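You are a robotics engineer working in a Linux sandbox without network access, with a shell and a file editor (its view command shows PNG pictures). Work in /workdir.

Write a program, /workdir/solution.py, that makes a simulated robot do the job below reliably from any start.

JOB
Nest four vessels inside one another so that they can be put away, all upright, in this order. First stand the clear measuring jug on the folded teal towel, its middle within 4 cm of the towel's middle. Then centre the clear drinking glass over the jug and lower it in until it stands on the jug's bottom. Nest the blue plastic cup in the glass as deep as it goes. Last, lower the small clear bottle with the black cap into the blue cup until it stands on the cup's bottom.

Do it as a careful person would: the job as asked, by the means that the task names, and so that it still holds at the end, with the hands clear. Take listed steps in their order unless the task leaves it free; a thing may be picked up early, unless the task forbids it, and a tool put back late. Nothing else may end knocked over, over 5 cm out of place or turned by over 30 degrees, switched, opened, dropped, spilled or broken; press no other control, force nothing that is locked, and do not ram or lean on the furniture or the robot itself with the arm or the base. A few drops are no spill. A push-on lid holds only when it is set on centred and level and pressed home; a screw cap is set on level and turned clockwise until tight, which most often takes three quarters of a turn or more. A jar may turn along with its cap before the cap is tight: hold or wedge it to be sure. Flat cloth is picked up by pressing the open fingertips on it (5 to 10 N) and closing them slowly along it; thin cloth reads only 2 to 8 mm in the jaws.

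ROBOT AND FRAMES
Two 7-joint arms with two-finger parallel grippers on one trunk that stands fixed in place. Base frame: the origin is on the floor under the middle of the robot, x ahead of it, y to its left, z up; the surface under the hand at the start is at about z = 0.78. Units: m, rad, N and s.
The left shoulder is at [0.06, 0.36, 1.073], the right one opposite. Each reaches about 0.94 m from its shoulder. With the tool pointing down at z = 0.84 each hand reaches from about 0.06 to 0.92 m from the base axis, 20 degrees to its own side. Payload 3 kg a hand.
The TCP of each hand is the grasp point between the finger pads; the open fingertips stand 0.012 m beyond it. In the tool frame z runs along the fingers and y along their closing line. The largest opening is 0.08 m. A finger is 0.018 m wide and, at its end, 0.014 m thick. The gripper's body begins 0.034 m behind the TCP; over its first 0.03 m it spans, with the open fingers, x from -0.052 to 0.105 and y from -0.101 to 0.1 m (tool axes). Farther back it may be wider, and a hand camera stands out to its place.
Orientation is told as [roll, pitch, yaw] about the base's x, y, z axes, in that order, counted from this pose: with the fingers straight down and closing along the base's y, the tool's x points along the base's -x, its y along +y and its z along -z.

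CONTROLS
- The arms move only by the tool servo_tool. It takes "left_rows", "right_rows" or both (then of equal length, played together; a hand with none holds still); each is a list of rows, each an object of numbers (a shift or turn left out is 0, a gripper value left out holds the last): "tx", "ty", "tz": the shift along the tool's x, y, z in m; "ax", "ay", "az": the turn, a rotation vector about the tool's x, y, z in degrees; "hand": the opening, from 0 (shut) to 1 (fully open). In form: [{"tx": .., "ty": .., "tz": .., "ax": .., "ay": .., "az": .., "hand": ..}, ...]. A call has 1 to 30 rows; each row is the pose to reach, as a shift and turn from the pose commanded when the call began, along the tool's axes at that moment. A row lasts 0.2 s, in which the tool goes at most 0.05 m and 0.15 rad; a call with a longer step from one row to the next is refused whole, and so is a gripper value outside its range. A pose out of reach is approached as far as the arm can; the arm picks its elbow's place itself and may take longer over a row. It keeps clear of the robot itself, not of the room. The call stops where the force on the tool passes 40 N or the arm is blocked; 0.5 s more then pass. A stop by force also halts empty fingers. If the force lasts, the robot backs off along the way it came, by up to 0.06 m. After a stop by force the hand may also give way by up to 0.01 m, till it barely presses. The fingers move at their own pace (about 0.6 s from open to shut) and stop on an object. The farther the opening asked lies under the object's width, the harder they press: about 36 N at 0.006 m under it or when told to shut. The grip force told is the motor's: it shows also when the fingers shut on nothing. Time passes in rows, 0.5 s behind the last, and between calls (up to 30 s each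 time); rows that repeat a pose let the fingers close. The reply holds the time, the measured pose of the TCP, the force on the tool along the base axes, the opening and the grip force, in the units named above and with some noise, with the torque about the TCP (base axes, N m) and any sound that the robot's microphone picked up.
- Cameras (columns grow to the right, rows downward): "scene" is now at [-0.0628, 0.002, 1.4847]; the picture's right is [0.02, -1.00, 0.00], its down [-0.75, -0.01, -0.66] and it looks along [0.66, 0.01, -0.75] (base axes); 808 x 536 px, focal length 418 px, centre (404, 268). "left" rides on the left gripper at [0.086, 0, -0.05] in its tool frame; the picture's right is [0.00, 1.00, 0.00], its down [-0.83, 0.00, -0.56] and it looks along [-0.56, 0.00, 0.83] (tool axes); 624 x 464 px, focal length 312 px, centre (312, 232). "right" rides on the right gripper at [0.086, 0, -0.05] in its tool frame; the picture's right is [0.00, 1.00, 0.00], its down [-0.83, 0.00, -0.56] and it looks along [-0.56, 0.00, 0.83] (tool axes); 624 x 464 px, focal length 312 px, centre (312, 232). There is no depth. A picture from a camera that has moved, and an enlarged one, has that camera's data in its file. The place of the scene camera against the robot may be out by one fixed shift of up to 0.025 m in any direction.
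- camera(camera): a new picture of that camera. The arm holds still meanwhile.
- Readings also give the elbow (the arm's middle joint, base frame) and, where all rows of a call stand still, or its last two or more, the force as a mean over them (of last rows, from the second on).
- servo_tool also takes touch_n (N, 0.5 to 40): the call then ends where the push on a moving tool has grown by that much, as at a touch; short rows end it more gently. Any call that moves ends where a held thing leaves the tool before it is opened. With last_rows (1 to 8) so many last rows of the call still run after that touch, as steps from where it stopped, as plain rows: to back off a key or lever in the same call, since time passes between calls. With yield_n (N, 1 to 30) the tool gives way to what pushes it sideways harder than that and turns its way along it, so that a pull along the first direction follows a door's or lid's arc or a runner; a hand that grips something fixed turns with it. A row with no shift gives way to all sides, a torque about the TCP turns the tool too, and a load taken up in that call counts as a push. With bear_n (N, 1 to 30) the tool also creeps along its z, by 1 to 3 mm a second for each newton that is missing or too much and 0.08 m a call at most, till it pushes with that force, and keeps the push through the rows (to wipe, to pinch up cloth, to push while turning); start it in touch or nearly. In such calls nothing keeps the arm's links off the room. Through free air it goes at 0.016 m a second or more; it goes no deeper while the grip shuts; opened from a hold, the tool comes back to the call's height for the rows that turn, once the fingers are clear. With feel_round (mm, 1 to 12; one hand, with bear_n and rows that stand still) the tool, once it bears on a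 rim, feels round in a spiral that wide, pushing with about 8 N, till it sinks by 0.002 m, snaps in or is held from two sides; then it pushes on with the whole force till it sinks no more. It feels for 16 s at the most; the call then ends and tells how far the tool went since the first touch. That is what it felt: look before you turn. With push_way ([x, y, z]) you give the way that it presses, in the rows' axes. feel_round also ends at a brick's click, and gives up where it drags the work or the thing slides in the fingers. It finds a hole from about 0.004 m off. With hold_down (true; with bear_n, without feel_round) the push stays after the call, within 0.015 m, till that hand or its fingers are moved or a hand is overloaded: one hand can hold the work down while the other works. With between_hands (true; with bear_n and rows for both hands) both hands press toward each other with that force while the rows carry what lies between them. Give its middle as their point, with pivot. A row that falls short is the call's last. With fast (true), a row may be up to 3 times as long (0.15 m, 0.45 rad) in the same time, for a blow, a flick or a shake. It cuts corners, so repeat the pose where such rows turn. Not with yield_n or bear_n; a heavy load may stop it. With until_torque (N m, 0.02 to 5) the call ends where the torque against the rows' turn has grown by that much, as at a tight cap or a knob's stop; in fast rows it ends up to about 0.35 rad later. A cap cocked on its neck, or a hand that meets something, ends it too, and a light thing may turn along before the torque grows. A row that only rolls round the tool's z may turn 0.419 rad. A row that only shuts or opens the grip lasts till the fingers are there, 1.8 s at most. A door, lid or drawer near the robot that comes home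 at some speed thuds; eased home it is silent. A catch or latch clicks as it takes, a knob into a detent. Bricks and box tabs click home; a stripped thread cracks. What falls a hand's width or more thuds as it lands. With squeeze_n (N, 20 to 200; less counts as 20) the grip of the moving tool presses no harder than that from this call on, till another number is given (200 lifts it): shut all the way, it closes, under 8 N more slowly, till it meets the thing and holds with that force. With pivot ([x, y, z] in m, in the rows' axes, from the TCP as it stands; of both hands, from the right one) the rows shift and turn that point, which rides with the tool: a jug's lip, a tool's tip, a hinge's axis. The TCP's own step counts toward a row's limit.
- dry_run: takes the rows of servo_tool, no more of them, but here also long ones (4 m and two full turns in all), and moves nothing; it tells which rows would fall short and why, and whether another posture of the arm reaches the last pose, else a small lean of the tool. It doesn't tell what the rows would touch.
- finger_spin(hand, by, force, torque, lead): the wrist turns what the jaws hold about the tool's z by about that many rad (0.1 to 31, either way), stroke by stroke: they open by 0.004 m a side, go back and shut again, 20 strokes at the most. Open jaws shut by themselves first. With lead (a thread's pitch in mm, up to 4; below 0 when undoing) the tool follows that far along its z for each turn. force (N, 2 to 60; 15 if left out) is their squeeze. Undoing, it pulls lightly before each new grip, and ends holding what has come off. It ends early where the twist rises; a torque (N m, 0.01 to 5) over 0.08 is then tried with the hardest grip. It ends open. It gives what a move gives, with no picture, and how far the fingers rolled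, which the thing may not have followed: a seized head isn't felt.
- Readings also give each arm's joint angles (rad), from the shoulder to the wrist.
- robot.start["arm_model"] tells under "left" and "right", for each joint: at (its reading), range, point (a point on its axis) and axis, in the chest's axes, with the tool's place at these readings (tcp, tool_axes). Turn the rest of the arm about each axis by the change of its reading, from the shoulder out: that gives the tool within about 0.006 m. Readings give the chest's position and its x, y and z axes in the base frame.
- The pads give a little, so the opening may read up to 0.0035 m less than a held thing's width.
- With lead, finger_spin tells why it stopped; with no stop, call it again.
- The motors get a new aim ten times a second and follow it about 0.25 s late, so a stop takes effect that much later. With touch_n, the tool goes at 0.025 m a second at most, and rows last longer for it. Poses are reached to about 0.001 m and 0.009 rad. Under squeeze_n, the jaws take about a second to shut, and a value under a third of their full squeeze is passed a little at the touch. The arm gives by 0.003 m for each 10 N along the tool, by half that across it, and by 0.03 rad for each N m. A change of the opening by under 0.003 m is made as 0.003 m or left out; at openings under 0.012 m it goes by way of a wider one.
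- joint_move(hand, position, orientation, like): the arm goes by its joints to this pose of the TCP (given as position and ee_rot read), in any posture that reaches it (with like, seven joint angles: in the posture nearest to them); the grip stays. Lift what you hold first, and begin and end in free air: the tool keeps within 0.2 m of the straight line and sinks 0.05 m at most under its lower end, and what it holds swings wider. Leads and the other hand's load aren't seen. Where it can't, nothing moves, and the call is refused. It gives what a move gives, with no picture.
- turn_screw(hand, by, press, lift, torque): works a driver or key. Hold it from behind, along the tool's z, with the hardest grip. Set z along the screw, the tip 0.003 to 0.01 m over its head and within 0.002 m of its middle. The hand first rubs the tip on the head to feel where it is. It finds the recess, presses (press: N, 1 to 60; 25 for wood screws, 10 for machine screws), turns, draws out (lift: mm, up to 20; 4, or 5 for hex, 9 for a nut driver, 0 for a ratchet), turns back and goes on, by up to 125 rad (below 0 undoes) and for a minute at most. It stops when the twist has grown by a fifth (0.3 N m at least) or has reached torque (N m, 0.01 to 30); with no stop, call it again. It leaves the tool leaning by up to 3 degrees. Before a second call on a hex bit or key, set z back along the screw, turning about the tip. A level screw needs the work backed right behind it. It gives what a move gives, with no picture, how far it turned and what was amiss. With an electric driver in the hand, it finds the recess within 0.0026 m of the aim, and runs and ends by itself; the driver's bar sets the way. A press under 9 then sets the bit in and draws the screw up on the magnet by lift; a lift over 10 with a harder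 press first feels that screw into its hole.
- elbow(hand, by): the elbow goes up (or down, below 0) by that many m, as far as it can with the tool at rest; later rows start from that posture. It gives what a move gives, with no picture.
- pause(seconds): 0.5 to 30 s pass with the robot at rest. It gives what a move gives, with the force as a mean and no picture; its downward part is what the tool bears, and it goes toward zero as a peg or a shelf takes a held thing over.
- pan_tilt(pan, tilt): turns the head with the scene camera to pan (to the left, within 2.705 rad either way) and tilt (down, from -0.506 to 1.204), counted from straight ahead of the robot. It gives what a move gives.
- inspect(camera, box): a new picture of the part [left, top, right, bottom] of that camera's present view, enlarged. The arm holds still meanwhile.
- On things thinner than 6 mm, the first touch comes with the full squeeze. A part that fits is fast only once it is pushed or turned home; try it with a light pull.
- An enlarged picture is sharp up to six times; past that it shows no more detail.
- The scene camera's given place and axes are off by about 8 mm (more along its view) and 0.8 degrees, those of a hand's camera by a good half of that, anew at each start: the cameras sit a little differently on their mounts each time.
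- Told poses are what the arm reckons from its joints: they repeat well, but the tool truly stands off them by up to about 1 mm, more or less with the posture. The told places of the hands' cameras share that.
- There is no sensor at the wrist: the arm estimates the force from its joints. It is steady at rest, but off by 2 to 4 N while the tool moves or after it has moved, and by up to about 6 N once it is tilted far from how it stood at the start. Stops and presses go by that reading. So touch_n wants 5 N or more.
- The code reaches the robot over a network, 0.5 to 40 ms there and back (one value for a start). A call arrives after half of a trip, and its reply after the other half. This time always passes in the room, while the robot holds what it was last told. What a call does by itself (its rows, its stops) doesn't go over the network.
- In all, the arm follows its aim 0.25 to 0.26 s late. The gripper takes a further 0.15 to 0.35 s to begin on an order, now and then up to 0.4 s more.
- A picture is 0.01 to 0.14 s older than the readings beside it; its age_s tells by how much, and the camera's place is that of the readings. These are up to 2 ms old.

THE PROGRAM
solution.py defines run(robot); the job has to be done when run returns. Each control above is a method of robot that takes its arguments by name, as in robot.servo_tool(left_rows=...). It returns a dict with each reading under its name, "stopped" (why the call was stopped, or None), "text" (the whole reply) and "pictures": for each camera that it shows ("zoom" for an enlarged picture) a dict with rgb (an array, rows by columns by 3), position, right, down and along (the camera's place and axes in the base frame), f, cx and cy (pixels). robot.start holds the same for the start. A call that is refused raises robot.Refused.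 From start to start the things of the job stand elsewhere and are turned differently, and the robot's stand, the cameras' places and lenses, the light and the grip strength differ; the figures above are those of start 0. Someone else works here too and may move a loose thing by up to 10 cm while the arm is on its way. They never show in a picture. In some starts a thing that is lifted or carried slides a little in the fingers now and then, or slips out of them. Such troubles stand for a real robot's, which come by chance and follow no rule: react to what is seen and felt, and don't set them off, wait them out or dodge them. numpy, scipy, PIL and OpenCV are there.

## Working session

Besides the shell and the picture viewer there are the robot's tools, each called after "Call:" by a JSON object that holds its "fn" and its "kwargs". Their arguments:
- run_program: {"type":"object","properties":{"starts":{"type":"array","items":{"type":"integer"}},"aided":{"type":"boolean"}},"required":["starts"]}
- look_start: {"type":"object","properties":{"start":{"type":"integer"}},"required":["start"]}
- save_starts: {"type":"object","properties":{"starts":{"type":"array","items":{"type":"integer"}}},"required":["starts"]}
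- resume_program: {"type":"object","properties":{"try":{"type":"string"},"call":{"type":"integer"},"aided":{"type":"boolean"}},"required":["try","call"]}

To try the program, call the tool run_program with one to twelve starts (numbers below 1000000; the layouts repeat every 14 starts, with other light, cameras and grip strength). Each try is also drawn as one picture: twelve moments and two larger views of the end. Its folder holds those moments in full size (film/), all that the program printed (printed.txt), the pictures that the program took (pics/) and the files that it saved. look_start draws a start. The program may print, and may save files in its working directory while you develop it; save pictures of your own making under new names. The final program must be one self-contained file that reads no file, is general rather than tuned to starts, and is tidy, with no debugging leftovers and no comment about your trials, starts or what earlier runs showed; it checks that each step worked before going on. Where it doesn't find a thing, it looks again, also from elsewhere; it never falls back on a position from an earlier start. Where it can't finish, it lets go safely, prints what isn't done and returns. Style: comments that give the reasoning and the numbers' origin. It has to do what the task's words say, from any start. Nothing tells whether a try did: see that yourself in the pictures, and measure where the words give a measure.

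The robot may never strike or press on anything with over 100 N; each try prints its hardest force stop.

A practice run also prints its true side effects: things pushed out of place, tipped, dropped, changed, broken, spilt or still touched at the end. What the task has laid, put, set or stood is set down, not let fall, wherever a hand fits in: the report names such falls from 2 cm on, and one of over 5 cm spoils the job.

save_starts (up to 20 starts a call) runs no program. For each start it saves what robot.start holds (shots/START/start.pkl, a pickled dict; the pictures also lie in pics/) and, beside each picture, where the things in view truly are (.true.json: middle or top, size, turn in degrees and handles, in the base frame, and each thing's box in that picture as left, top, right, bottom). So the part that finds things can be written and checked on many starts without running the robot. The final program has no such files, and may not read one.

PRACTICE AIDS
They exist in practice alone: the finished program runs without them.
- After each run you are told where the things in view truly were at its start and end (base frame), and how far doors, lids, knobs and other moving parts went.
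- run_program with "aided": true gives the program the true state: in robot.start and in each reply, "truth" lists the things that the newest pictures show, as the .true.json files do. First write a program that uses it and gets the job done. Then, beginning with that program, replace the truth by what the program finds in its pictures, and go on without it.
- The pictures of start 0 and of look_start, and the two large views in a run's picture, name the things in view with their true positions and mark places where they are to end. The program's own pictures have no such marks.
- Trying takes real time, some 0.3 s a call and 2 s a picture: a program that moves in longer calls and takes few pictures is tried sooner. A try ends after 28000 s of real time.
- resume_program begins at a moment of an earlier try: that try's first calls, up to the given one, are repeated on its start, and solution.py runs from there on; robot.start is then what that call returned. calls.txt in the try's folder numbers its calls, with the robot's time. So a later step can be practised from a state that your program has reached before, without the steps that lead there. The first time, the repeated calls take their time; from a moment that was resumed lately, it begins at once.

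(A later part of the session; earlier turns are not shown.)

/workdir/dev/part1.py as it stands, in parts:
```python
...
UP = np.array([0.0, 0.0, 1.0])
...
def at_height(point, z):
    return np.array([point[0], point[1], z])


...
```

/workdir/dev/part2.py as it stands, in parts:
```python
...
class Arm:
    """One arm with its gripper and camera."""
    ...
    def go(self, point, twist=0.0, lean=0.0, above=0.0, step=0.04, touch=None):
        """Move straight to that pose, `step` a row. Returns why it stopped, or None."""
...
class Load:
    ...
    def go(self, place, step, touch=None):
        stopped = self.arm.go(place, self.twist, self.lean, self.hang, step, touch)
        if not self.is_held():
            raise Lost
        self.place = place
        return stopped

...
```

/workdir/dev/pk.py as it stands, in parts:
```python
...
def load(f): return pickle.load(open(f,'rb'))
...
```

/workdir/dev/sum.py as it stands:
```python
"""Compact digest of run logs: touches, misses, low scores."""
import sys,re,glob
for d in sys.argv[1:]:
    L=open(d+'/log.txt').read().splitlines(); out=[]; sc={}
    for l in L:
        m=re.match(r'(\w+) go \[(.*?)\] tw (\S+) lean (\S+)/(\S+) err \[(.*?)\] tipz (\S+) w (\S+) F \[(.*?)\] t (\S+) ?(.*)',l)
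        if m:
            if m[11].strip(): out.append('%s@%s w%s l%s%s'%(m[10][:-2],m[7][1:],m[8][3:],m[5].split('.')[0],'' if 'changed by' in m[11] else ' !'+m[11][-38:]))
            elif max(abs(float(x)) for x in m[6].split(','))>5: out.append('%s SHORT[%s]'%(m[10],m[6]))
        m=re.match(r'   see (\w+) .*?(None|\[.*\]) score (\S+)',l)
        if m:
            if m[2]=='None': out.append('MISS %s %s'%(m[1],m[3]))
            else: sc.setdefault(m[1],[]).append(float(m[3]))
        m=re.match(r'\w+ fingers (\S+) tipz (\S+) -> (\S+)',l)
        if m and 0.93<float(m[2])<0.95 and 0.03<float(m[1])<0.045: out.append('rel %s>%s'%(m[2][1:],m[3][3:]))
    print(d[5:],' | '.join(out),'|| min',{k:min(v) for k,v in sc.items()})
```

Call:
{"fn": "run_program", "kwargs": {"starts": [0,1,2,3], "aided": true}}

```text
start 0: the program ran to its end; ended at 277 s after 174 calls; force stops 0; side effects: none; picture: runs/019_start0/film.png
truly, at the start (base frame, m): measuring jug middle [0.685, 0.391, 0.852], turned -56.0 degrees; folded hand towel middle [0.658, 0.138, 0.807], turned -89.0 degrees; tooth glass middle [0.803, -0.355, 0.845], turned 21.0 degrees; plastic cup middle [0.677, -0.446, 0.83], turned 33.0 degrees; travel bottle middle [0.66, -0.35, 0.819], turned -180.0 degrees; travel bottle cap middle [0.66, -0.35, 0.854], turned 180.0 degrees
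truly, at the end (base frame, m): measuring jug middle [0.655, 0.124, 0.908], turned -80.0 degrees; folded hand towel middle [0.657, 0.138, 0.807], turned -89.0 degrees; tooth glass middle [0.651, 0.138, 0.904], turned 62.0 degrees; plastic cup middle [0.651, 0.138, 0.9], turned 83.0 degrees; travel bottle cap middle [0.65, 0.136, 0.928], turned -2.0 degrees
truly, parts that move: dryer switch slides from 0 (shut) to 12 (open) mm: 0 at the start, 0 to 0 on the way, 0 at the end; left top drawer slides from 0 (shut) to 380 (open) mm: 0 at the start, 0 to 0 on the way, 0 at the end; thursday lid turns from 0 (shut) to 115 (open) degrees: -0 at the start, -0 to -0 on the way, -0 at the end; friday lid turns from 0 (shut) to 115 (open) degrees: -0 at the start, -0 to -0 on the way, -0 at the end; wednesday lid turns from 0 (shut) to 115 (open) degrees: -0 at the start, -0 to -0 on the way, -0 at the end; saturday lid turns from 0 (shut) to 115 (open) degrees: -0 at the start, -0 to -0 on the way, -0 at the end; tuesday lid turns from 0 (shut) to 115 (open) degrees: -0 at the start, -0 to -0 on the way, -0 at the end; sunday lid turns from 0 (shut) to 115 (open) degrees: -0 at the start, -0 to -0 on the way, -0 at the end
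The bottle slipped out of the fingers.
Done: bottle in cup in glass in jug, on the towel.

start 1: the program ran to its end; ended at 265 s after 174 calls; force stops 0; side effects: none; picture: runs/019_start1/film.png
truly, at the start (base frame, m): measuring jug middle [0.755, 0.417, 0.852], turned -155.0 degrees; folded hand towel middle [0.769, 0.016, 0.807], turned -30.0 degrees; tooth glass middle [0.882, -0.259, 0.845], turned -38.0 degrees; plastic cup middle [0.758, -0.419, 0.83], turned 8.0 degrees; travel bottle middle [0.76, -0.3, 0.819], turned -180.0 degrees
truly, at the end (base frame, m): measuring jug middle [0.744, 0.014, 0.908], turned 159.0 degrees; folded hand towel middle [0.769, 0.016, 0.807], turned -30.0 degrees; tooth glass middle [0.754, 0.008, 0.904], turned -18.0 degrees; plastic cup middle [0.754, 0.008, 0.9], turned 41.0 degrees
truly, parts that move: dryer switch slides from 0 (shut) to 12 (open) mm: 0 at the start, 0 to 0 on the way, 0 at the end; left top drawer slides from 0 (shut) to 380 (open) mm: 0 at the start, 0 to 0 on the way, 0 at the end; toothbrush button slides from 0 (shut) to 2 (open) mm: -0 at the start, -0 to -0 on the way, -0 at the end; monday lid turns from 0 (shut) to 115 (open) degrees: -0 at the start, -0 to -0 on the way, -0 at the end; tuesday lid turns from 0 (shut) to 115 (open) degrees: -0 at the start, -0 to -0 on the way, -0 at the end; wednesday lid turns from 0 (shut) to 115 (open) degrees: -0 at the start, -0 to -0 on the way, -0 at the end; thursday lid turns from 0 (shut) to 115 (open) degrees: -0 at the start, -0 to -0 on the way, -0 at the end; friday lid turns from 0 (shut) to 115 (open) degrees: -0 at the start, -0 to -0 on the way, -0 at the end
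The bottle slipped out of the fingers.
Done: bottle in cup in glass in jug, on the towel.

start 2: the program ran to its end; ended at 301 s after 196 calls; force stops 0; side effects: none; picture: runs/019_start2/film.png
truly, at the start (base frame, m): measuring jug middle [0.685, 0.456, 0.852], turned 107.0 degrees; folded hand towel middle [0.718, 0.049, 0.807], turned -124.0 degrees; tooth glass middle [0.645, -0.205, 0.845], turned -37.0 degrees; plastic cup middle [0.859, -0.266, 0.83], turned 86.0 degrees; travel bottle middle [0.71, -0.35, 0.819], turned 180.0 degrees; travel bottle cap middle [0.71, -0.35, 0.854], turned 180.0 degrees
truly, at the end (base frame, m): measuring jug middle [0.711, 0.061, 0.908], turned 90.0 degrees; folded hand towel middle [0.717, 0.05, 0.807], turned -124.0 degrees; tooth glass middle [0.714, 0.039, 0.904], turned -21.0 degrees; plastic cup middle [0.714, 0.039, 0.9], turned 110.0 degrees; travel bottle middle [0.703, -0.35, 0.819], turned 12.0 degrees; travel bottle cap middle [0.703, -0.35, 0.854], turned 12.0 degrees
truly, parts that move: dryer switch slides from 0 (shut) to 12 (open) mm: 0 at the start, 0 to 0 on the way, 0 at the end; left top drawer slides from 0 (shut) to 380 (open) mm: 0 at the start, 0 to 0 on the way, 0 at the end; monday lid turns from 0 (shut) to 115 (open) degrees: -0 at the start, -0 to -0 on the way, -0 at the end; tuesday lid turns from 0 (shut) to 115 (open) degrees: -0 at the start, -0 to -0 on the way, -0 at the end; thursday lid turns from 0 (shut) to 115 (open) degrees: -0 at the start, -0 to -0 on the way, -0 at the end; friday lid turns from 0 (shut) to 115 (open) degrees: -0 at the start, -0 to -0 on the way, -0 at the end; saturday lid turns from 0 (shut) to 115 (open) degrees: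 -0 at the start, -0 to -0 on the way, -0 at the end; sunday lid turns from 0 (shut) to 115 (open) degrees: -0 at the start, -0 to -0 on the way, -0 at the end
The bottle slipped out of the fingers.
Stopped: nothing was felt under the bottle.
Not done: bottle not in place.

start 3: the program ran to its end; ended at 233 s after 152 calls; force stops 0; side effects: travel bottle tipped; picture: runs/019_start3/film.png
truly, at the start (base frame, m): measuring jug middle [0.778, 0.449, 0.852], turned -80.0 degrees; folded hand towel middle [0.701, 0.055, 0.807], turned 85.0 degrees; tooth glass middle [0.667, -0.258, 0.845], turned -9.0 degrees; plastic cup middle [0.802, -0.32, 0.83], turned -81.0 degrees; travel bottle middle [0.71, -0.4, 0.819], turned -180.0 degrees; travel bottle cap middle [0.71, -0.4, 0.854], turned 180.0 degrees
truly, at the end (base frame, m): measuring jug middle [0.702, 0.045, 0.908], turned -93.0 degrees; folded hand towel middle [0.701, 0.055, 0.807], turned 85.0 degrees; tooth glass middle [0.702, 0.06, 0.904], turned 14.0 degrees; plastic cup middle [0.702, 0.06, 0.9], turned -50.0 degrees; travel bottle middle [0.641, -0.387, 0.804], turned 87.0 degrees; travel bottle cap middle [0.606, -0.385, 0.804], turned 87.0 degrees
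truly, parts that move: dryer switch slides from 0 (shut) to 12 (open) mm: 0 at the start, 0 to 0 on the way, 0 at the end; left top drawer slides from 0 (shut) to 380 (open) mm: 0 at the start, 0 to 0 on the way, 0 at the end; toothbrush button slides from 0 (shut) to 2 (open) mm: -0 at the start, -0 to -0 on the way, -0 at the end; monday lid turns from 0 (shut) to 115 (open) degrees: -0 at the start, -0 to -0 on the way, -0 at the end; tuesday lid turns from 0 (shut) to 115 (open) degrees: -0 at the start, -0 to -0 on the way, -0 at the end; wednesday lid turns from 0 (shut) to 115 (open) degrees: -0 at the start, -0 to -0 on the way, -0 at the end; thursday lid turns from 0 (shut) to 115 (open) degrees: -0 at the start, -0 to -0 on the way, -0 at the end; friday lid turns from 0 (shut) to 115 (open) degrees: -0 at the start, -0 to -0 on the way, -0 at the end
The bottle slipped out of the fingers.
Stopped: nothing was felt under the bottle.
Not done: bottle not in place.
```

```bash
cd /workdir && for s in 0 2 3; do echo == $s; sed -n '/DROP/,$p' runs/019_start$s/log.txt | grep -v picture | grep -v "go \[0.62\|go \[0.52, \|go \[0.7, " | cut -c1-190 | head -75; done
```

```text
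== 0
DROP tw 3 lean 45
right go [0.6597, -0.3506, 0.9] tw 3 lean 0.0/0.0 err [0.5, -0.3, -0.4] tipz 0.8996 w 0.0317 F [-0.5, 0.9, -0.9] t 141.8 
right go [0.6597, -0.3506, 0.868] tw 3 lean 45.0/45.0 err [-0.0, -0.4, 0.9] tipz 0.8689 w 0.0317 F [0.0, 1.4, 1.5] t 143.6 
right fingers 0.06 tipz 0.8687 -> 0.0596 F [-0.7, 1.6, 2.2] t 144.9 
right go [0.6599, -0.3514, 0.9287] tw 3 lean 45.0/45.0 err [-0.5, 0.0, -0.7] tipz 0.9280 w 0.0596 F [1.2, 2.6, 0.4] t 148.6 
right fingers 0.0 tipz 0.9285 -> 0.0 F [-0.5, 1.8, 0.7] t 150.1 
right go [0.6592, -0.3511, 0.9585] tw 3 lean 45.1/45.1 err [0.1, 0.4, -0.9] tipz 0.9576 w 0.0 F [0.3, 2.1, 1.2] t 151.4 
right go [0.6593, -0.3507, 1.03] tw 3 lean 45.1/45.1 err [0.3, -0.8, 0.4] tipz 1.0304 w 0.0 F [0.2, 2.7, 0.2] t 153.1 
right go [0.6516, 0.1368, 1.03] tw 0 lean 0.0/0.0 err [-0.2, 1.2, -0.7] tipz 1.0293 w 0.0 F [0.2, 1.9, 1.8] t 156.5 
right fingers 0.08 tipz 1.0302 -> 0.0799 F [-1.3, 3.3, 0.4] t 157.8 
right go [0.6494, 0.1069, 1.08] tw 0 lean 0.0/0.0 err [-0.6, 0.5, -0.3] tipz 1.0797 w 0.0799 F [-1.1, 1.4, 0.3] t 158.8 
   see jug 2 0.02 [0.6518, 0.1369, 0.98] score 0.62
   handle 280
   see glass 2 0.025 [0.6511, 0.1373, 0.9699] score 0.80
   see glass 1 0.006 [0.6512, 0.138, 0.969] score 0.79
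   see cup 2 0.025 [0.651, 0.1366, 0.9496] score 0.95
   see cup 1 0.006 [0.6508, 0.1365, 0.95] score 0.93
   see bottle 2 0.025 None score 0.40
right go [0.6597, -0.3506, 1.03] tw 0 lean 0.0/0.0 err [-1.8, -0.4, 0.4] tipz 1.0304 w 0.0799 F [-0.1, 3.4, 1.5] t 163.0 
   see bottle 1 0.13 None score 0.46
   see bottle 6 (0.25, 0.7) None score 0.36
   see fallen 6 [0.6126, -0.3934, 0.804] 195 score 0.63
right go [0.6126, -0.3934, 1.03] tw 0 lean 0.0/0.0 err [0.1, -1.2, -0.5] tipz 1.0295 w 0.0799 F [0.9, 1.2, 1.5] t 178.3 
right go [0.6126, -0.3934, 0.954] tw 18 lean 0.0/0.0 err [-0.2, 0.9, 0.6] tipz 0.9546 w 0.0799 F [-1.0, 2.1, 2.3] t 179.5 
right go [0.6126, -0.3934, 0.864] tw 18 lean 0.0/0.0 err [-0.5, -0.9, -0.3] tipz 0.8637 w 0.0799 F [-0.3, 2.5, 1.4] t 180.6 
   see fallen 1 [0.6144, -0.3934, 0.804] 195 score 0.77
right go [0.6144, -0.3934, 0.844] tw 18 lean 0.0/0.0 err [0.3, -0.3, -0.0] tipz 0.8440 w 0.0799 F [-0.2, 0.7, 1.2] t 181.8 
right fingers 0.06 tipz 0.8439 -> 0.0598 F [-0.2, 1.0, 1.4] t 182.9 
right go [0.6125, -0.394, 0.795] tw 18 lean 0.0/0.0 err [-0.2, -0.2, -0.3] tipz 0.7947 w 0.0598 F [-0.3, 1.2, 2.3] t 185.4 
right fingers 0.0 tipz 0.7947 -> 0.0319 F [-0.3, 2.1, 1.1] t 187.3 
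right go [0.6125, -0.394, 0.85] tw 18 lean 0.0/0.0 err [0.5, 1.0, 0.3] tipz 0.8650 w 0.0319 F [-0.8, 1.1, 1.5] t 189.2 
right go [0.6597, -0.3506, 0.85] tw 0 lean 0.0/0.0 err [-0.3, 0.3, 0.1] tipz 0.8648 w 0.0319 F [-0.3, 2.0, -0.2] t 190.3 
right go [0.6597, -0.3506, 0.85] tw 90 lean 0.0/0.0 err [0.8, -0.4, 0.5] tipz 0.8652 w 0.0319 F [-1.0, 1.2, 0.9] t 193.2 
right go [0.6597, -0.3506, 0.814] tw 90 lean 0.0/0.0 err [-0.4, -0.4, -0.7] tipz 0.8280 w 0.0319 F [0.8, 1.4, 1.1] t 195.2 
right go [0.6597, -0.3506, 0.768] tw 90 lean 0.0/0.0 err [0.2, 0.1, 12.0] tipz 0.7947 w 0.0319 F [-0.9, 2.1, 2.2] t 198.5  (right hand): the force on the tool changed by as much as
right fingers 0.05 tipz 0.7947 -> 0.0499 F [-0.9, 2.4, 2.0] t 199.7 
right go [0.6599, -0.3506, 0.8247] tw 90 lean 0.0/0.0 err [-0.4, -0.0, 0.3] tipz 0.8250 w 0.0499 F [0.3, 1.7, 0.6] t 201.0 
right go [0.6594, -0.3506, 1.03] tw 90 lean 0.0/0.0 err [0.2, -0.1, -0.4] tipz 1.0296 w 0.0499 F [0.6, 1.4, 1.8] t 202.9 
right go [0.6597, -0.3506, 1.03] tw 0 lean 0.0/0.0 err [-0.1, 0.3, 0.2] tipz 1.0302 w 0.0499 F [-0.4, 1.3, 2.1] t 205.9 
right fingers 0.08 tipz 1.0303 -> 0.0801 F [-0.4, 1.6, 2.3] t 207.0 
right go [0.6597, -0.3506, 0.954] tw -90 lean 0.0/0.0 err [0.9, -0.4, -0.2] tipz 0.9538 w 0.0801 F [-0.3, 1.7, 1.8] t 210.1 
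right go [0.6603, -0.3892, 0.85] tw -90 lean -40.0/-40.0 err [-0.0, 1.3, -0.1] tipz 0.8499 w 0.0801 F [1.5, 1.0, 1.8] t 212.6 
   see fallen 1 [0.6602, -0.3484, 0.804] 272 score 0.70
right go [0.6611, -0.3741, 0.8346] tw -89 lean -40.0/-40.0 err [-0.2, -0.7, -0.3] tipz 0.8343 w 0.0801 F [2.3, 1.5, 5.2] t 213.8 
right fingers 0.06 tipz 0.8342 -> 0.0601 F [1.8, 1.9, 3.7] t 215.7 
right go [0.66, -0.3446, 0.7971] tw -89 lean -40.0/-40.0 err [0.3, 0.6, 0.1] tipz 0.7972 w 0.0601 F [1.4, 2.7, 3.0] t 218.2 
right fingers 0.0 tipz 0.7971 -> 0.0321 F [1.8, 2.4, 3.4] t 219.8 
right go [0.66, -0.3446, 0.87] tw -89 lean -40.0/-40.0 err [-0.8, -0.5, 0.8] tipz 0.8879 w 0.0321 F [1.2, 2.5, 2.0] t 221.0 
right go [0.6597, -0.3506, 0.82] tw 0 lean 50.0/50.0 err [0.3, -0.1, -0.0] tipz 0.8890 w 0.0321 F [1.6, 1.4, 0.0] t 227.2 
right go [0.6597, -0.3506, 0.768] tw 0 lean 50.0/50.0 err [0.6, 0.4, 13.7] tipz 0.8507 w 0.0321 F [0.8, 2.6, 1.2] t 230.7  (right hand): the force on the tool changed by as much as
right fingers 0.05 tipz 0.8507 -> 0.0502 F [0.6, 2.5, 1.1] t 231.9 
right go [0.6603, -0.3502, 0.8807] tw -0 lean 50.0/50.0 err [-0.5, -0.3, 0.3] tipz 0.8810 w 0.0502 F [-1.0, 1.7, -1.7] t 233.2 
right go [0.6598, -0.3505, 1.03] tw -0 lean 50.0/50.0 err [0.2, 0.6, -0.3] tipz 1.0296 w 0.0502 F [0.8, 0.8, 0.5] t 234.7 
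right go [0.6597, -0.3506, 1.03] tw 0 lean 0.0/0.0 err [-0.0, -0.4, 0.8] tipz 1.0308 w 0.0502 F [0.5, 1.3, 1.2] t 236.7 
right fingers 0.08 tipz 1.0307 -> 0.0801 F [1.9, 0.7, 1.8] t 237.8 
   see bottle 1 0.13 [0.6525, -0.3505, 0.861] score 0.96
right go [0.6525, -0.3505, 0.906] tw 0 lean 0.0/0.0 err [-0.2, 0.2, -1.2] tipz 0.9048 w 0.0801 F [0.1, 2.4, 0.2] t 239.3 
   see bottle 1 0.02 [0.6528, -0.3503, 0.861] score 0.95
right fingers 0.05 tipz 0.9054 -> 0.0499 F [-0.8, 1.1, 1.2] t 240.5 
right go [0.6528, -0.3503, 0.873] tw 0 lean 0.0/0.0 err [-0.1, 0.3, -0.4] tipz 0.8726 w 0.0499 F [-0.7, 2.1, 1.6] t 241.5 
right go [0.6528, -0.3503, 0.853] tw 0 lean 0.0/0.0 err [0.2, -0.2, 0.5] tipz 0.8535 w 0.0499 F [0.2, 2.4, 1.4] t 242.8 
   see bottle 1 0.02 [0.6534, -0.3502, 0.861] score 0.82
right fingers 0.0 tipz 0.8537 -> 0.0319 F [0.5, 2.5, 0.9] t 244.7 
right go [0.6528, -0.3503, 1.002] tw 0 lean 0.0/0.0 err [-0.8, 1.1, -0.2] tipz 1.0755 w 0.0319 F [0.2, 0.9, 0.1] t 246.8 
right go [0.6508, 0.1365, 1.002] tw 0 lean 0.0/1.5 err [1.3, -0.3, -1.9] tipz 1.0738 w 0.0319 F [-0.8, 1.4, 1.2] t 250.9 
   see jug 1 0.015 [0.6516, 0.1369, 0.98] score 0.63
right go [0.6508, 0.1365, 0.888] tw 0 lean 0.0/0.0 err [0.1, -0.4, 0.4] tipz 0.9621 w 0.0319 F [-1.2, 0.1, 1.9] t 256.0 
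right go [0.6508, 0.1365, 0.842] tw 0 lean 0.0/0.0 err [0.2, -0.2, 23.6] tipz 0.9393 w 0.0319 F [0.2, 2.2, 0.4] t 258.7  (right hand): the force on the tool changed by as much as
right fingers 0.0 tipz 0.9424 -> 0.0319 F [-1.9, 1.1, 0.5] t 259.4 
right fingers 0.042 tipz 0.9422 -> 0.0361 F [-0.6, 0.7, 1.2] t 265.0 
right fingers 0.02 tipz 0.9423 -> 0.02 F [-1.0, 2.6, 0.1] t 266.1 
right go [0.6507, 0.1365, 0.9723] tw 0 lean -0.2/-0.2 err [0.0, -0.6, 0.1] tipz 0.9724 w 0.02 F [-1.6, 0.9, -0.3] t 267.4 
right go [0.6508, 0.1359, 1.03] tw 0 lean -0.2/-0.2 err [-0.5, 0.6, -0.7] tipz 1.0293 w 0.02 F [-0.1, 2.2, 1.0] t 268.4 
right go [0.6518, 0.1369, 1.03] tw 0 lean 0.0/0.0 err [0.0, 0.2, 0.7] tipz 1.0307 w 0.02 F [0.0, 0.6, 2.6] t 269.1 
right fingers 0.08 tipz 1.0304 -> 0.0796 F [0.0, 0.7, 2.5] t 270.4 
== 2
DROP tw 15 lean 45
right go [0.7103, -0.3497, 0.9] tw 15 lean 0.0/0.0 err [0.3, 0.1, -0.3] tipz 0.8997 w 0.0319 F [0.9, 0.9, 2.3] t 205.5 
right go [0.7103, -0.3497, 0.868] tw 15 lean 45.0/45.0 err [0.9, 1.2, 0.1] tipz 0.8681 w 0.0318 F [2.9, -0.8, 1.4] t 208.0 
right fingers 0.06 tipz 0.8684 -> 0.0598 F [3.4, -1.1, 2.9] t 209.9 
right go [0.7101, -0.3496, 0.9284] tw 15 lean 45.0/45.0 err [0.6, -0.4, 0.1] tipz 0.9285 w 0.0598 F [1.9, -0.9, 4.5] t 213.4 
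right fingers 0.0 tipz 0.9282 -> 0.0 F [2.8, -0.1, 3.4] t 214.9 
right go [0.7105, -0.3503, 0.9582] tw 15 lean 45.2/45.2 err [-0.4, 0.1, -0.1] tipz 0.9581 w 0.0 F [2.1, 0.2, 2.3] t 216.3 
right go [0.7101, -0.3503, 1.03] tw 15 lean 45.2/45.2 err [0.0, 0.0, -0.1] tipz 1.0299 w 0.0 F [2.6, -0.1, 3.0] t 217.4 
right go [0.7104, 0.047, 1.03] tw 0 lean 0.0/0.0 err [-1.1, 0.5, 1.1] tipz 1.0311 w 0.0 F [3.6, 0.1, -0.2] t 220.2 
right fingers 0.08 tipz 1.0320 -> 0.08 F [0.5, 0.5, 1.5] t 221.5 
right go [0.7041, 0.0176, 1.08] tw 0 lean 0.0/0.0 err [0.0, -0.0, -0.2] tipz 1.0798 w 0.08 F [2.4, 0.4, 2.6] t 222.5 
   see jug 2 0.02 [0.7104, 0.0468, 0.98] score 0.53
   handle 90
   see glass 2 0.025 [0.7142, 0.0408, 0.9697] score 0.72
   see glass 1 0.006 [0.7142, 0.0411, 0.969] score 0.72
   see cup 2 0.025 [0.7142, 0.0406, 0.9491] score 0.94
   see cup 1 0.006 [0.7136, 0.0403, 0.95] score 0.90
   see bottle 2 0.025 None score 0.40
right go [0.7103, -0.3497, 1.03] tw 0 lean 0.0/0.0 err [0.9, -0.1, -0.1] tipz 1.0299 w 0.08 F [1.7, 1.8, 2.3] t 226.2 
   see bottle 1 0.13 None score 0.30
   see bottle 6 (0.25, 0.7) None score 0.30
   see fallen 6 [0.6629, -0.3603, 0.804] 195 score 0.66
right go [0.6629, -0.3603, 1.03] tw 0 lean 0.0/0.0 err [-0.3, 0.4, -0.4] tipz 1.0296 w 0.08 F [2.3, 0.8, 3.5] t 243.2 
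right go [0.6629, -0.3603, 0.954] tw 15 lean 0.0/0.0 err [-0.3, -0.9, -0.5] tipz 0.9535 w 0.08 F [1.1, 0.9, 0.5] t 244.9 
right go [0.6629, -0.3603, 0.864] tw 15 lean 0.0/0.0 err [-0.1, 0.3, 0.8] tipz 0.8648 w 0.08 F [2.6, 1.6, 3.2] t 246.1 
   see fallen 1 [0.6625, -0.3617, 0.804] 195 score 0.74
right go [0.6625, -0.3617, 0.844] tw 15 lean 0.0/0.0 err [0.1, -0.0, -0.5] tipz 0.8435 w 0.08 F [1.8, 1.0, 0.8] t 247.3 
right fingers 0.06 tipz 0.8433 -> 0.06 F [1.0, 1.9, 0.7] t 248.4 
right go [0.6605, -0.3622, 0.795] tw 15 lean 0.0/0.0 err [0.6, 0.2, 0.3] tipz 0.7953 w 0.06 F [-0.7, 1.2, 2.0] t 250.9 
right fingers 0.0 tipz 0.7954 -> 0.032 F [-0.6, 1.5, 2.0] t 252.7 
right go [0.6605, -0.3622, 0.85] tw 15 lean 0.0/0.0 err [-1.1, 0.2, 0.2] tipz 0.8656 w 0.032 F [1.4, 2.0, 1.2] t 254.1 
right go [0.7103, -0.3497, 0.85] tw 0 lean 0.0/0.0 err [1.0, 0.2, -1.1] tipz 0.8643 w 0.032 F [0.2, 1.8, 0.3] t 255.0 
right go [0.7103, -0.3497, 0.85] tw 90 lean 0.0/0.0 err [0.0, 0.2, 0.3] tipz 0.8657 w 0.032 F [2.5, 0.8, 0.2] t 257.9 
right go [0.7103, -0.3497, 0.814] tw 90 lean 0.0/0.0 err [-0.4, -0.5, 0.1] tipz 0.8295 w 0.032 F [0.7, 0.9, 0.3] t 259.9 
right go [0.7103, -0.3497, 0.768] tw 90 lean 0.0/0.0 err [0.3, -0.1, 12.0] tipz 0.7954 w 0.032 F [0.8, 0.0, 1.8] t 263.2  (right hand): the force on the tool changed by as much as
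right fingers 0.05 tipz 0.7953 -> 0.05 F [1.1, 1.1, 1.9] t 264.4 
right go [0.7105, -0.3497, 0.8253] tw 90 lean -0.2/-0.2 err [-0.3, -0.5, -0.3] tipz 0.8250 w 0.05 F [3.1, 1.2, -0.8] t 265.7 
right go [0.7102, -0.3502, 1.03] tw 90 lean -0.2/-0.2 err [-1.1, -0.4, 0.5] tipz 1.0305 w 0.05 F [1.6, 1.3, -0.4] t 267.8 
right go [0.7103, -0.3497, 1.03] tw 0 lean 0.0/0.0 err [0.1, 0.4, -0.5] tipz 1.0295 w 0.05 F [1.1, 0.6, 1.4] t 270.7 
right fingers 0.08 tipz 1.0296 -> 0.08 F [1.8, 2.0, 1.7] t 271.9 
right go [0.7103, -0.3497, 0.954] tw -90 lean 0.0/0.0 err [0.2, 0.4, -0.3] tipz 0.9537 w 0.08 F [1.9, 1.0, 3.1] t 274.8 
right go [0.7109, -0.3882, 0.85] tw -90 lean -40.0/-40.0 err [0.6, 0.6, 0.9] tipz 0.8509 w 0.08 F [2.3, 2.5, 1.5] t 276.5 
   see fallen 1 [0.7121, -0.3501, 0.804] 272 score 0.67
right go [0.713, -0.3758, 0.8346] tw -89 lean -40.0/-40.0 err [-0.8, -1.1, -0.4] tipz 0.8342 w 0.08 F [1.3, 2.7, 1.2] t 277.9 
right fingers 0.06 tipz 0.8343 -> 0.06 F [1.3, 2.8, 1.3] t 278.8 
right go [0.712, -0.3464, 0.7971] tw -89 lean -40.0/-40.0 err [0.6, 0.3, 0.1] tipz 0.7972 w 0.06 F [1.3, 4.0, 3.8] t 281.2 
right fingers 0.0 tipz 0.7969 -> 0.0324 F [2.3, 4.0, 2.9] t 283.2 
right go [0.712, -0.3464, 0.87] tw -89 lean -40.0/-40.0 err [-0.8, -0.1, -0.7] tipz 0.8862 w 0.0324 F [0.5, 4.8, 1.0] t 284.6 
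right go [0.7103, -0.3497, 0.82] tw 0 lean 50.0/50.0 err [0.6, 0.8, 0.7] tipz 0.8898 w 0.0324 F [3.0, -0.8, 1.2] t 288.3 
right go [0.7103, -0.3497, 0.814] tw 0 lean 50.0/50.0 err [0.1, -1.3, 0.2] tipz 0.8832 w 0.0324 F [3.8, -1.7, 1.7] t 289.1 
right go [0.7103, -0.3497, 0.768] tw 0 lean 50.0/50.0 err [0.2, -1.0, 43.9] tipz 0.8808 w 0.0324 F [5.2, -0.1, 2.1] t 290.0 
right go [0.7103, -0.3497, 0.775] tw 0 lean 50.0/50.0 err [0.2, -1.1, 33.6] tipz 0.8775 w 0.0324 F [3.8, -1.3, 2.6] t 291.0 
right fingers 0.05 tipz 0.8776 -> 0.0504 F [3.8, -1.3, 3.3] t 291.9 
right go [0.7104, -0.3508, 0.9076] tw -0 lean 49.5/49.5 err [0.6, 0.2, -0.3] tipz 0.9073 w 0.0504 F [4.0, -3.2, 2.9] t 293.2 
right go [0.711, -0.3506, 1.03] tw -0 lean 49.5/49.5 err [0.0, 0.1, -0.2] tipz 1.0298 w 0.0504 F [2.9, 0.2, 1.8] t 294.8 
left go [0.55, 0.42, 1.18] tw 0 lean 0.0/0.0 err [-0.3, 0.1, -0.7] tipz 1.1793 w 0.08 F [0.3, 0.7, -1.4] t 295.9 
right go [0.55, -0.42, 1.18] tw 0 lean 0.0/0.0 err [0.0, -0.4, 0.7] tipz 1.1807 w 0.0504 F [0.9, -0.1, 1.5] t 298.6 
right fingers 0.08 tipz 1.1806 -> 0.08 F [3.2, 1.6, 0.8] t 300.5 
== 3
DROP tw 38 lean 45
right go [0.7098, -0.4012, 0.9] tw 38 lean 0.0/0.0 err [0.0, 0.2, -0.6] tipz 0.8994 w 0.0319 F [-0.8, 0.2, -2.2] t 135.9 
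right go [0.7098, -0.4012, 0.868] tw 38 lean 45.0/45.0 err [0.2, 0.2, 0.8] tipz 0.8688 w 0.0317 F [0.5, -2.5, -4.7] t 137.7 
right fingers 0.06 tipz 0.8685 -> 0.0598 F [-1.4, -2.8, -4.1] t 138.8 
right go [0.7099, -0.4013, 0.9285] tw 38 lean 45.0/45.0 err [-0.3, -0.3, -0.5] tipz 0.9280 w 0.0598 F [-2.1, -2.3, -4.4] t 142.3 
right fingers 0.0 tipz 0.9278 -> 0.0 F [-1.1, -1.9, -4.1] t 143.6 
right go [0.7096, -0.4009, 0.9578] tw 39 lean 45.2/45.2 err [0.2, -0.1, -0.0] tipz 0.9578 w 0.0 F [-0.4, -1.3, -4.1] t 144.9 
right go [0.7098, -0.401, 1.03] tw 39 lean 45.2/45.2 err [-0.1, 0.7, 0.1] tipz 1.0301 w 0.0 F [1.5, -1.2, -4.4] t 146.1 
right go [0.7021, 0.0593, 1.03] tw 0 lean 0.0/0.0 err [-1.5, 0.6, 1.2] tipz 1.0312 w 0.0 F [-0.7, -0.4, -2.2] t 149.2 
right fingers 0.08 tipz 1.0323 -> 0.08 F [-0.1, 0.8, -1.5] t 150.5 
right go [0.6964, 0.0298, 1.08] tw 0 lean 0.0/0.0 err [-0.3, 0.7, -1.2] tipz 1.0788 w 0.08 F [-0.7, -0.2, -2.3] t 151.5 
   see jug 2 0.02 [0.7017, 0.0589, 0.98] score 0.60
   handle 268
   see glass 2 0.025 [0.7023, 0.0591, 0.9705] score 0.84
   see glass 1 0.006 [0.7027, 0.0595, 0.969] score 0.82
   see cup 2 0.025 [0.7026, 0.0597, 0.9492] score 0.95
   see cup 1 0.006 [0.7024, 0.0596, 0.95] score 0.94
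   see bottle 2 0.025 None score 0.24
right go [0.7098, -0.4012, 1.03] tw 0 lean 0.0/0.0 err [0.2, -0.3, 1.5] tipz 1.0315 w 0.08 F [-1.2, -0.8, -0.9] t 155.4 
   see bottle 1 0.13 None score 0.43
   see bottle 6 (0.25, 0.7) None score 0.39
   see fallen 6 [0.6585, -0.4179, 0.804] 223 score 0.65
right go [0.6585, -0.4179, 1.03] tw 0 lean 0.0/0.0 err [-1.7, 0.0, -0.2] tipz 1.0298 w 0.08 F [-2.1, 0.1, -0.2] t 173.0 
right go [0.6585, -0.4179, 0.954] tw 49 lean 0.0/0.0 err [0.0, -0.2, -0.1] tipz 0.9539 w 0.08 F [-1.3, 0.2, -0.5] t 175.0 
right go [0.6585, -0.4179, 0.864] tw 49 lean 0.0/0.0 err [0.7, 0.2, -0.5] tipz 0.8635 w 0.08 F [-0.2, -0.5, -1.6] t 176.3 
   see fallen 1 [0.6585, -0.4184, 0.804] 223 score 0.75
right go [0.6585, -0.4184, 0.844] tw 49 lean 0.0/0.0 err [-0.2, 0.7, 0.9] tipz 0.8449 w 0.08 F [-1.3, 0.5, 0.2] t 177.5 
right fingers 0.06 tipz 0.8439 -> 0.0601 F [-1.4, 0.4, 0.0] t 178.6 
right go [0.657, -0.4198, 0.795] tw 49 lean 0.0/0.0 err [-0.0, -0.6, -0.1] tipz 0.7949 w 0.0601 F [-1.9, -0.1, -1.2] t 181.1 
right fingers 0.0 tipz 0.7950 -> 0.0321 F [-1.7, -0.4, -1.3] t 182.8 
right go [0.657, -0.4198, 0.85] tw 49 lean 0.0/0.0 err [-0.8, 0.2, 0.2] tipz 0.8652 w 0.0321 F [-0.8, 0.2, -3.7] t 183.9 
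right go [0.7098, -0.4012, 0.85] tw 0 lean 0.0/0.0 err [0.7, -0.1, 0.1] tipz 0.8651 w 0.0321 F [-1.4, 1.1, -1.8] t 185.6 
right go [0.7098, -0.4012, 0.85] tw 90 lean 0.0/0.0 err [0.0, -0.1, -0.0] tipz 0.8650 w 0.0321 F [-0.7, -0.8, -0.5] t 188.6 
right go [0.7098, -0.4012, 0.814] tw 90 lean 0.0/0.0 err [-0.3, 0.4, 0.3] tipz 0.8293 w 0.0321 F [0.6, 0.9, -1.9] t 190.6 
right go [0.7098, -0.4012, 0.768] tw 90 lean 0.0/0.0 err [0.1, 0.2, 11.9] tipz 0.7949 w 0.0321 F [-0.6, -1.6, -1.4] t 193.9  (right hand): the force on the tool changed by as much as
right fingers 0.05 tipz 0.7949 -> 0.0502 F [-0.4, -1.4, -1.4] t 195.0 
right go [0.7099, -0.401, 0.8249] tw 90 lean 0.1/0.1 err [-0.3, 0.0, -0.2] tipz 0.8247 w 0.0502 F [-1.5, 1.0, -1.2] t 196.4 
right go [0.7096, -0.401, 1.03] tw 90 lean 0.1/0.1 err [0.6, 0.7, 0.5] tipz 1.0305 w 0.0502 F [-1.5, -0.6, -0.3] t 198.3 
right go [0.7098, -0.4012, 1.03] tw 0 lean 0.0/0.0 err [0.1, 0.0, -0.6] tipz 1.0294 w 0.0502 F [-0.6, 0.3, 0.2] t 201.3 
right fingers 0.08 tipz 1.0294 -> 0.08 F [-1.3, -0.4, -0.4] t 202.4 
right go [0.7098, -0.4012, 0.954] tw -90 lean 0.0/0.0 err [0.6, -0.3, 0.4] tipz 0.9544 w 0.08 F [-0.6, 0.2, -2.3] t 205.3 
right go [0.7073, -0.4397, 0.85] tw -90 lean -40.0/-40.0 err [-0.5, 0.7, -0.7] tipz 0.8493 w 0.08 F [0.1, -3.0, -5.1] t 207.7 
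   see fallen 1 [0.7093, -0.3984, 0.804] 267 score 0.68
right go [0.7081, -0.424, 0.8346] tw -89 lean -40.0/-40.0 err [0.1, -0.9, 0.3] tipz 0.8349 w 0.08 F [0.6, -1.5, -5.0] t 209.7 
right fingers 0.06 tipz 0.8350 -> 0.0601 F [0.6, -1.4, -4.8] t 210.8 
right go [0.7095, -0.3946, 0.7971] tw -89 lean -40.0/-40.0 err [0.1, 0.4, 0.3] tipz 0.7974 w 0.0601 F [0.3, -2.5, -4.8] t 213.3 
right fingers 0.0 tipz 0.7975 -> 0.0323 F [0.4, -2.4, -5.0] t 215.2 
right go [0.7095, -0.3946, 0.87] tw -89 lean -40.0/-40.0 err [-0.5, -0.2, -0.8] tipz 0.8867 w 0.0323 F [-1.2, -1.6, -7.3] t 216.3 
right go [0.7098, -0.4012, 0.82] tw 0 lean 50.0/50.0 err [0.1, -0.0, 0.7] tipz 0.8897 w 0.0323 F [-1.8, -1.5, -1.8] t 220.0 
right go [0.7098, -0.4012, 0.814] tw 0 lean 50.0/50.0 err [0.1, -0.6, 0.6] tipz 0.8835 w 0.0323 F [-2.5, -1.3, -2.9] t 221.0 
right go [0.7098, -0.4012, 0.768] tw 0 lean 50.0/50.0 err [1.0, -0.1, 38.8] tipz 0.8757 w 0.0323 F [-1.7, -2.0, -1.5] t 222.4 
right go [0.7098, -0.4012, 0.775] tw 0 lean 50.0/50.0 err [1.7, 0.5, 28.9] tipz 0.8727 w 0.0323 F [-0.3, -1.4, -2.1] t 223.3 
right fingers 0.05 tipz 0.8728 -> 0.0504 F [-0.4, -1.4, -1.4] t 224.5 
right go [0.7114, -0.4008, 0.9028] tw -0 lean 49.1/49.1 err [-0.2, 0.1, -0.3] tipz 0.9025 w 0.0504 F [-1.2, -0.4, -2.3] t 225.8 
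right go [0.7112, -0.4007, 1.03] tw -0 lean 49.1/49.1 err [-0.4, -1.7, 0.2] tipz 1.0302 w 0.0504 F [-1.7, -0.5, -2.0] t 227.6 
left go [0.55, 0.42, 1.18] tw 0 lean 0.0/0.0 err [0.2, -0.5, -1.3] tipz 1.1787 w 0.08 F [-0.4, 1.2, -0.4] t 228.7 
right go [0.55, -0.42, 1.18] tw 0 lean 0.0/0.0 err [0.4, -0.4, -0.9] tipz 1.1791 w 0.0504 F [-0.9, -0.5, -2.1] t 231.4 
right fingers 0.08 tipz 1.1791 -> 0.08 F [-1.0, -0.5, -2.1] t 232.6 
```

```bash
cd /workdir && ls runs/019_start2 && tail -14 runs/019_start2/calls.txt | cut -c1-400; tail -12 runs/019_start3/calls.txt | cut -c1-400; python3 - <<'EOF'
import pickle
s=pickle.load(open('shots/0/start.pkl','rb'))
import pprint; pprint.pprint(s['arm_model'])
EOF
```

```text
calls.txt
film
film.png
log.txt
pics
printed.txt
solution.py
183 278.8 s servo_tool
184 281.2 s servo_tool
185 283.2 s servo_tool
186 284.6 s servo_tool
187 288.3 s servo_tool
188 289.1 s servo_tool
189 290.0 s servo_tool
190 291.0 s servo_tool
191 291.9 s servo_tool
192 293.2 s servo_tool
193 294.8 s servo_tool
194 295.9 s servo_tool
195 298.6 s servo_tool
196 300.5 s servo_tool
141 215.2 s servo_tool
142 216.3 s servo_tool
143 220.0 s servo_tool
144 221.0 s servo_tool
145 222.4 s servo_tool
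146 223.3 s servo_tool
147 224.5 s servo_tool
148 225.8 s servo_tool
149 227.6 s servo_tool
150 228.7 s servo_tool
151 231.4 s servo_tool
152 232.6 s servo_tool
{'left': {'at': [0.27053,
                 -0.23614,
                 0.12846,
                 1.98985,
                 0.03072,
                 1.38823,
                 0.39008],
          'axis': [[0.0, 0.0, -1.0],
                   [0.2673, 0.9636, 0.0],
                   [0.2254, -0.0625, -0.9723],
                   [0.3852, 0.9224, 0.03],
                   [-0.9092, 0.3737, 0.1838],
                   [0.3801, 0.9249, -0.0003],
                   [0.0021, -0.0006, 1.0]],
          'point': [[0.06, 0.36, 0.0],
                    [0.06, 0.36, 0.0],
                    [-0.0112, 0.3798, 0.3072],
                    [0.0626, 0.3483, 0.3264],
                    [0.4248, 0.1967, 0.3369],
                    [0.4248, 0.1967, 0.3369],
                    [0.5059, 0.1633, 0.2297]],
          'range': [[-2.86234, 2.86234],
                    [-1.72788, 1.72788],
                    [-2.86234, 2.86234],
                    [0.10472, 3.03687],
                    [-2.86234, 2.86234],
                    [-0.57596, 3.12414],
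                    [-3.64774, 2.07694]],
          'slides': [False, False, False, False, False, False, False],
          'tcp': [0.5057, 0.1634, 0.1297],
          'tool_axes': [[-1.0, -0.0002, 0.0021],
                        [-0.0002, 1.0, 0.0006],
                        [-0.0021, 0.0006, -1.0]]},
 'right': {'at': [-0.01833,
                  -0.30055,
                  0.07837,
                  1.96594,
                  0.02321,
                  1.47515,
                  0.0548],
           'axis': [[0.0, 0.0, 1.0],
                    [0.0183, 0.9998, 0.0],
                    [-0.2959, 0.0054, 0.9552],
                    [-0.0565, 0.9981, -0.0231],
                    [0.994, 0.054, -0.0953],
                    [-0.0543, 0.9985, 0.0],
                    [0.0002, 0.0, -1.0]],
           'point': [[0.06, -0.36, 0.0],
                     [0.06, -0.36, 0.0],
                     [-0.0335, -0.3583, 0.3018],
                     [0.0452, -0.3533, 0.3262],
                     [0.4346, -0.3302, 0.3717],
                     [0.4346, -0.3302, 0.3717],
                     [0.5225, -0.3254, 0.2647]],
           'range': [[-2.86234, 2.86234],
                     [-1.72788, 1.72788],
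                     [-2.86234, 2.86234],
                     [0.10472, 3.03687],
                     [-2.86234, 2.86234],
                     [-0.57596, 3.12414],
                     [-3.64774, 2.07694]],
           'slides': [False, False, False, False, False, False, False],
           'tcp': [0.5225, -0.3254, 0.1647],
           'tool_axes': [[-1.0, 0.0005, -0.0002],
                         [0.0005, 1.0, 0.0],
                         [0.0002, 0.0, -1.0]]}}
```

View /workdir/runs/019_start2/film.png

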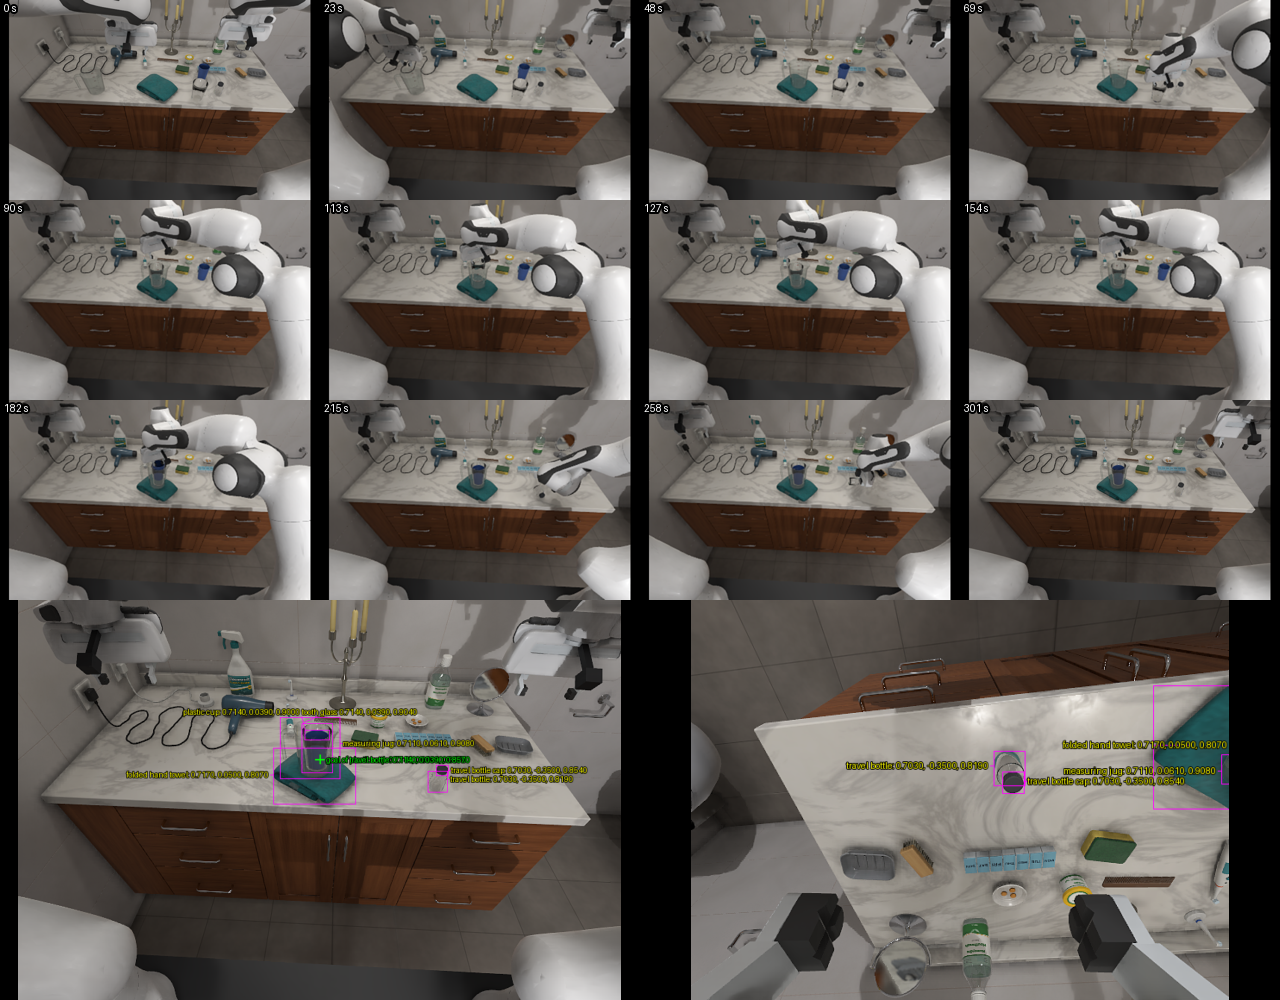

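```bash
cd /workdir && python3 dev/sum.py runs/019_* && cat > dev/exp2.py <<'EOF'
def run(robot):
    arm = Arm(robot, 'right')
    print(robot.start['text'][:1500])
    home = at_height(arm.tips, 0.78)
    st = arm.go(home + UP * 0.075, 0, np.radians(50), step=0.003, touch=7)
    print(arm._r['text'])
EOF
cat dev/part1.py dev/part2.py dev/shim.py dev/exp2.py > solution.py
```

```text
019_start0 39@.9380 w603 l0 | 84@.9524 w506 l0 | 122@.9431 w372 l0 | MISS bottle 0.40 | MISS bottle 0.46 | MISS bottle 0.36 | 198@.7947 w319 l0 | 230@.8507 w321 l50 | 258@.9393 w319 l0 | rel .9422>361 || min {'jug': 0.53, 'glass': 0.58, 'cup': 0.71, 'bottle': 0.82, 'towel': 0.62}
019_start1 39@.9386 w587 l0 | 79@.9540 w502 l8 | 117@.9429 w367 l0 | MISS bottle 0.39 | MISS bottle 0.30 | MISS bottle 0.42 | 188@.7952 w319 l0 | 217@.8522 w321 l50 | 245@.9389 w317 l0 | rel .9412>35 || min {'jug': 0.5, 'glass': 0.49, 'cup': 0.62, 'bottle': 0.78, 'towel': 0.62}
019_start2 40@.9378 w593 l0 | 83@.9531 w504 l0 | 117@.9524 w504 l0 | 149@.9522 w502 l0 | 185@.9426 w366 l1 | MISS bottle 0.40 | MISS bottle 0.30 | MISS bottle 0.30 | 263@.7954 w32 l0 | 290.0 SHORT[0.2, -1.0, 43.9] | 291.0 SHORT[0.2, -1.1, 33.6] || min {'jug': 0.51, 'glass': 0.55, 'cup': 0.7, 'bottle': 0.85, 'towel': 0.6}
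019_start3 39@.9388 w598 l0 | 81@.9531 w496 l0 | 117@.9424 w359 l0 | MISS bottle 0.24 | MISS bottle 0.43 | MISS bottle 0.39 | 193@.7949 w321 l0 | 222.4 SHORT[1.0, -0.1, 38.8] | 223.3 SHORT[1.7, 0.5, 28.9] || min {'jug': 0.48, 'glass': 0.61, 'cup': 0.66, 'bottle': 0.89, 'towel': 0.66}
```

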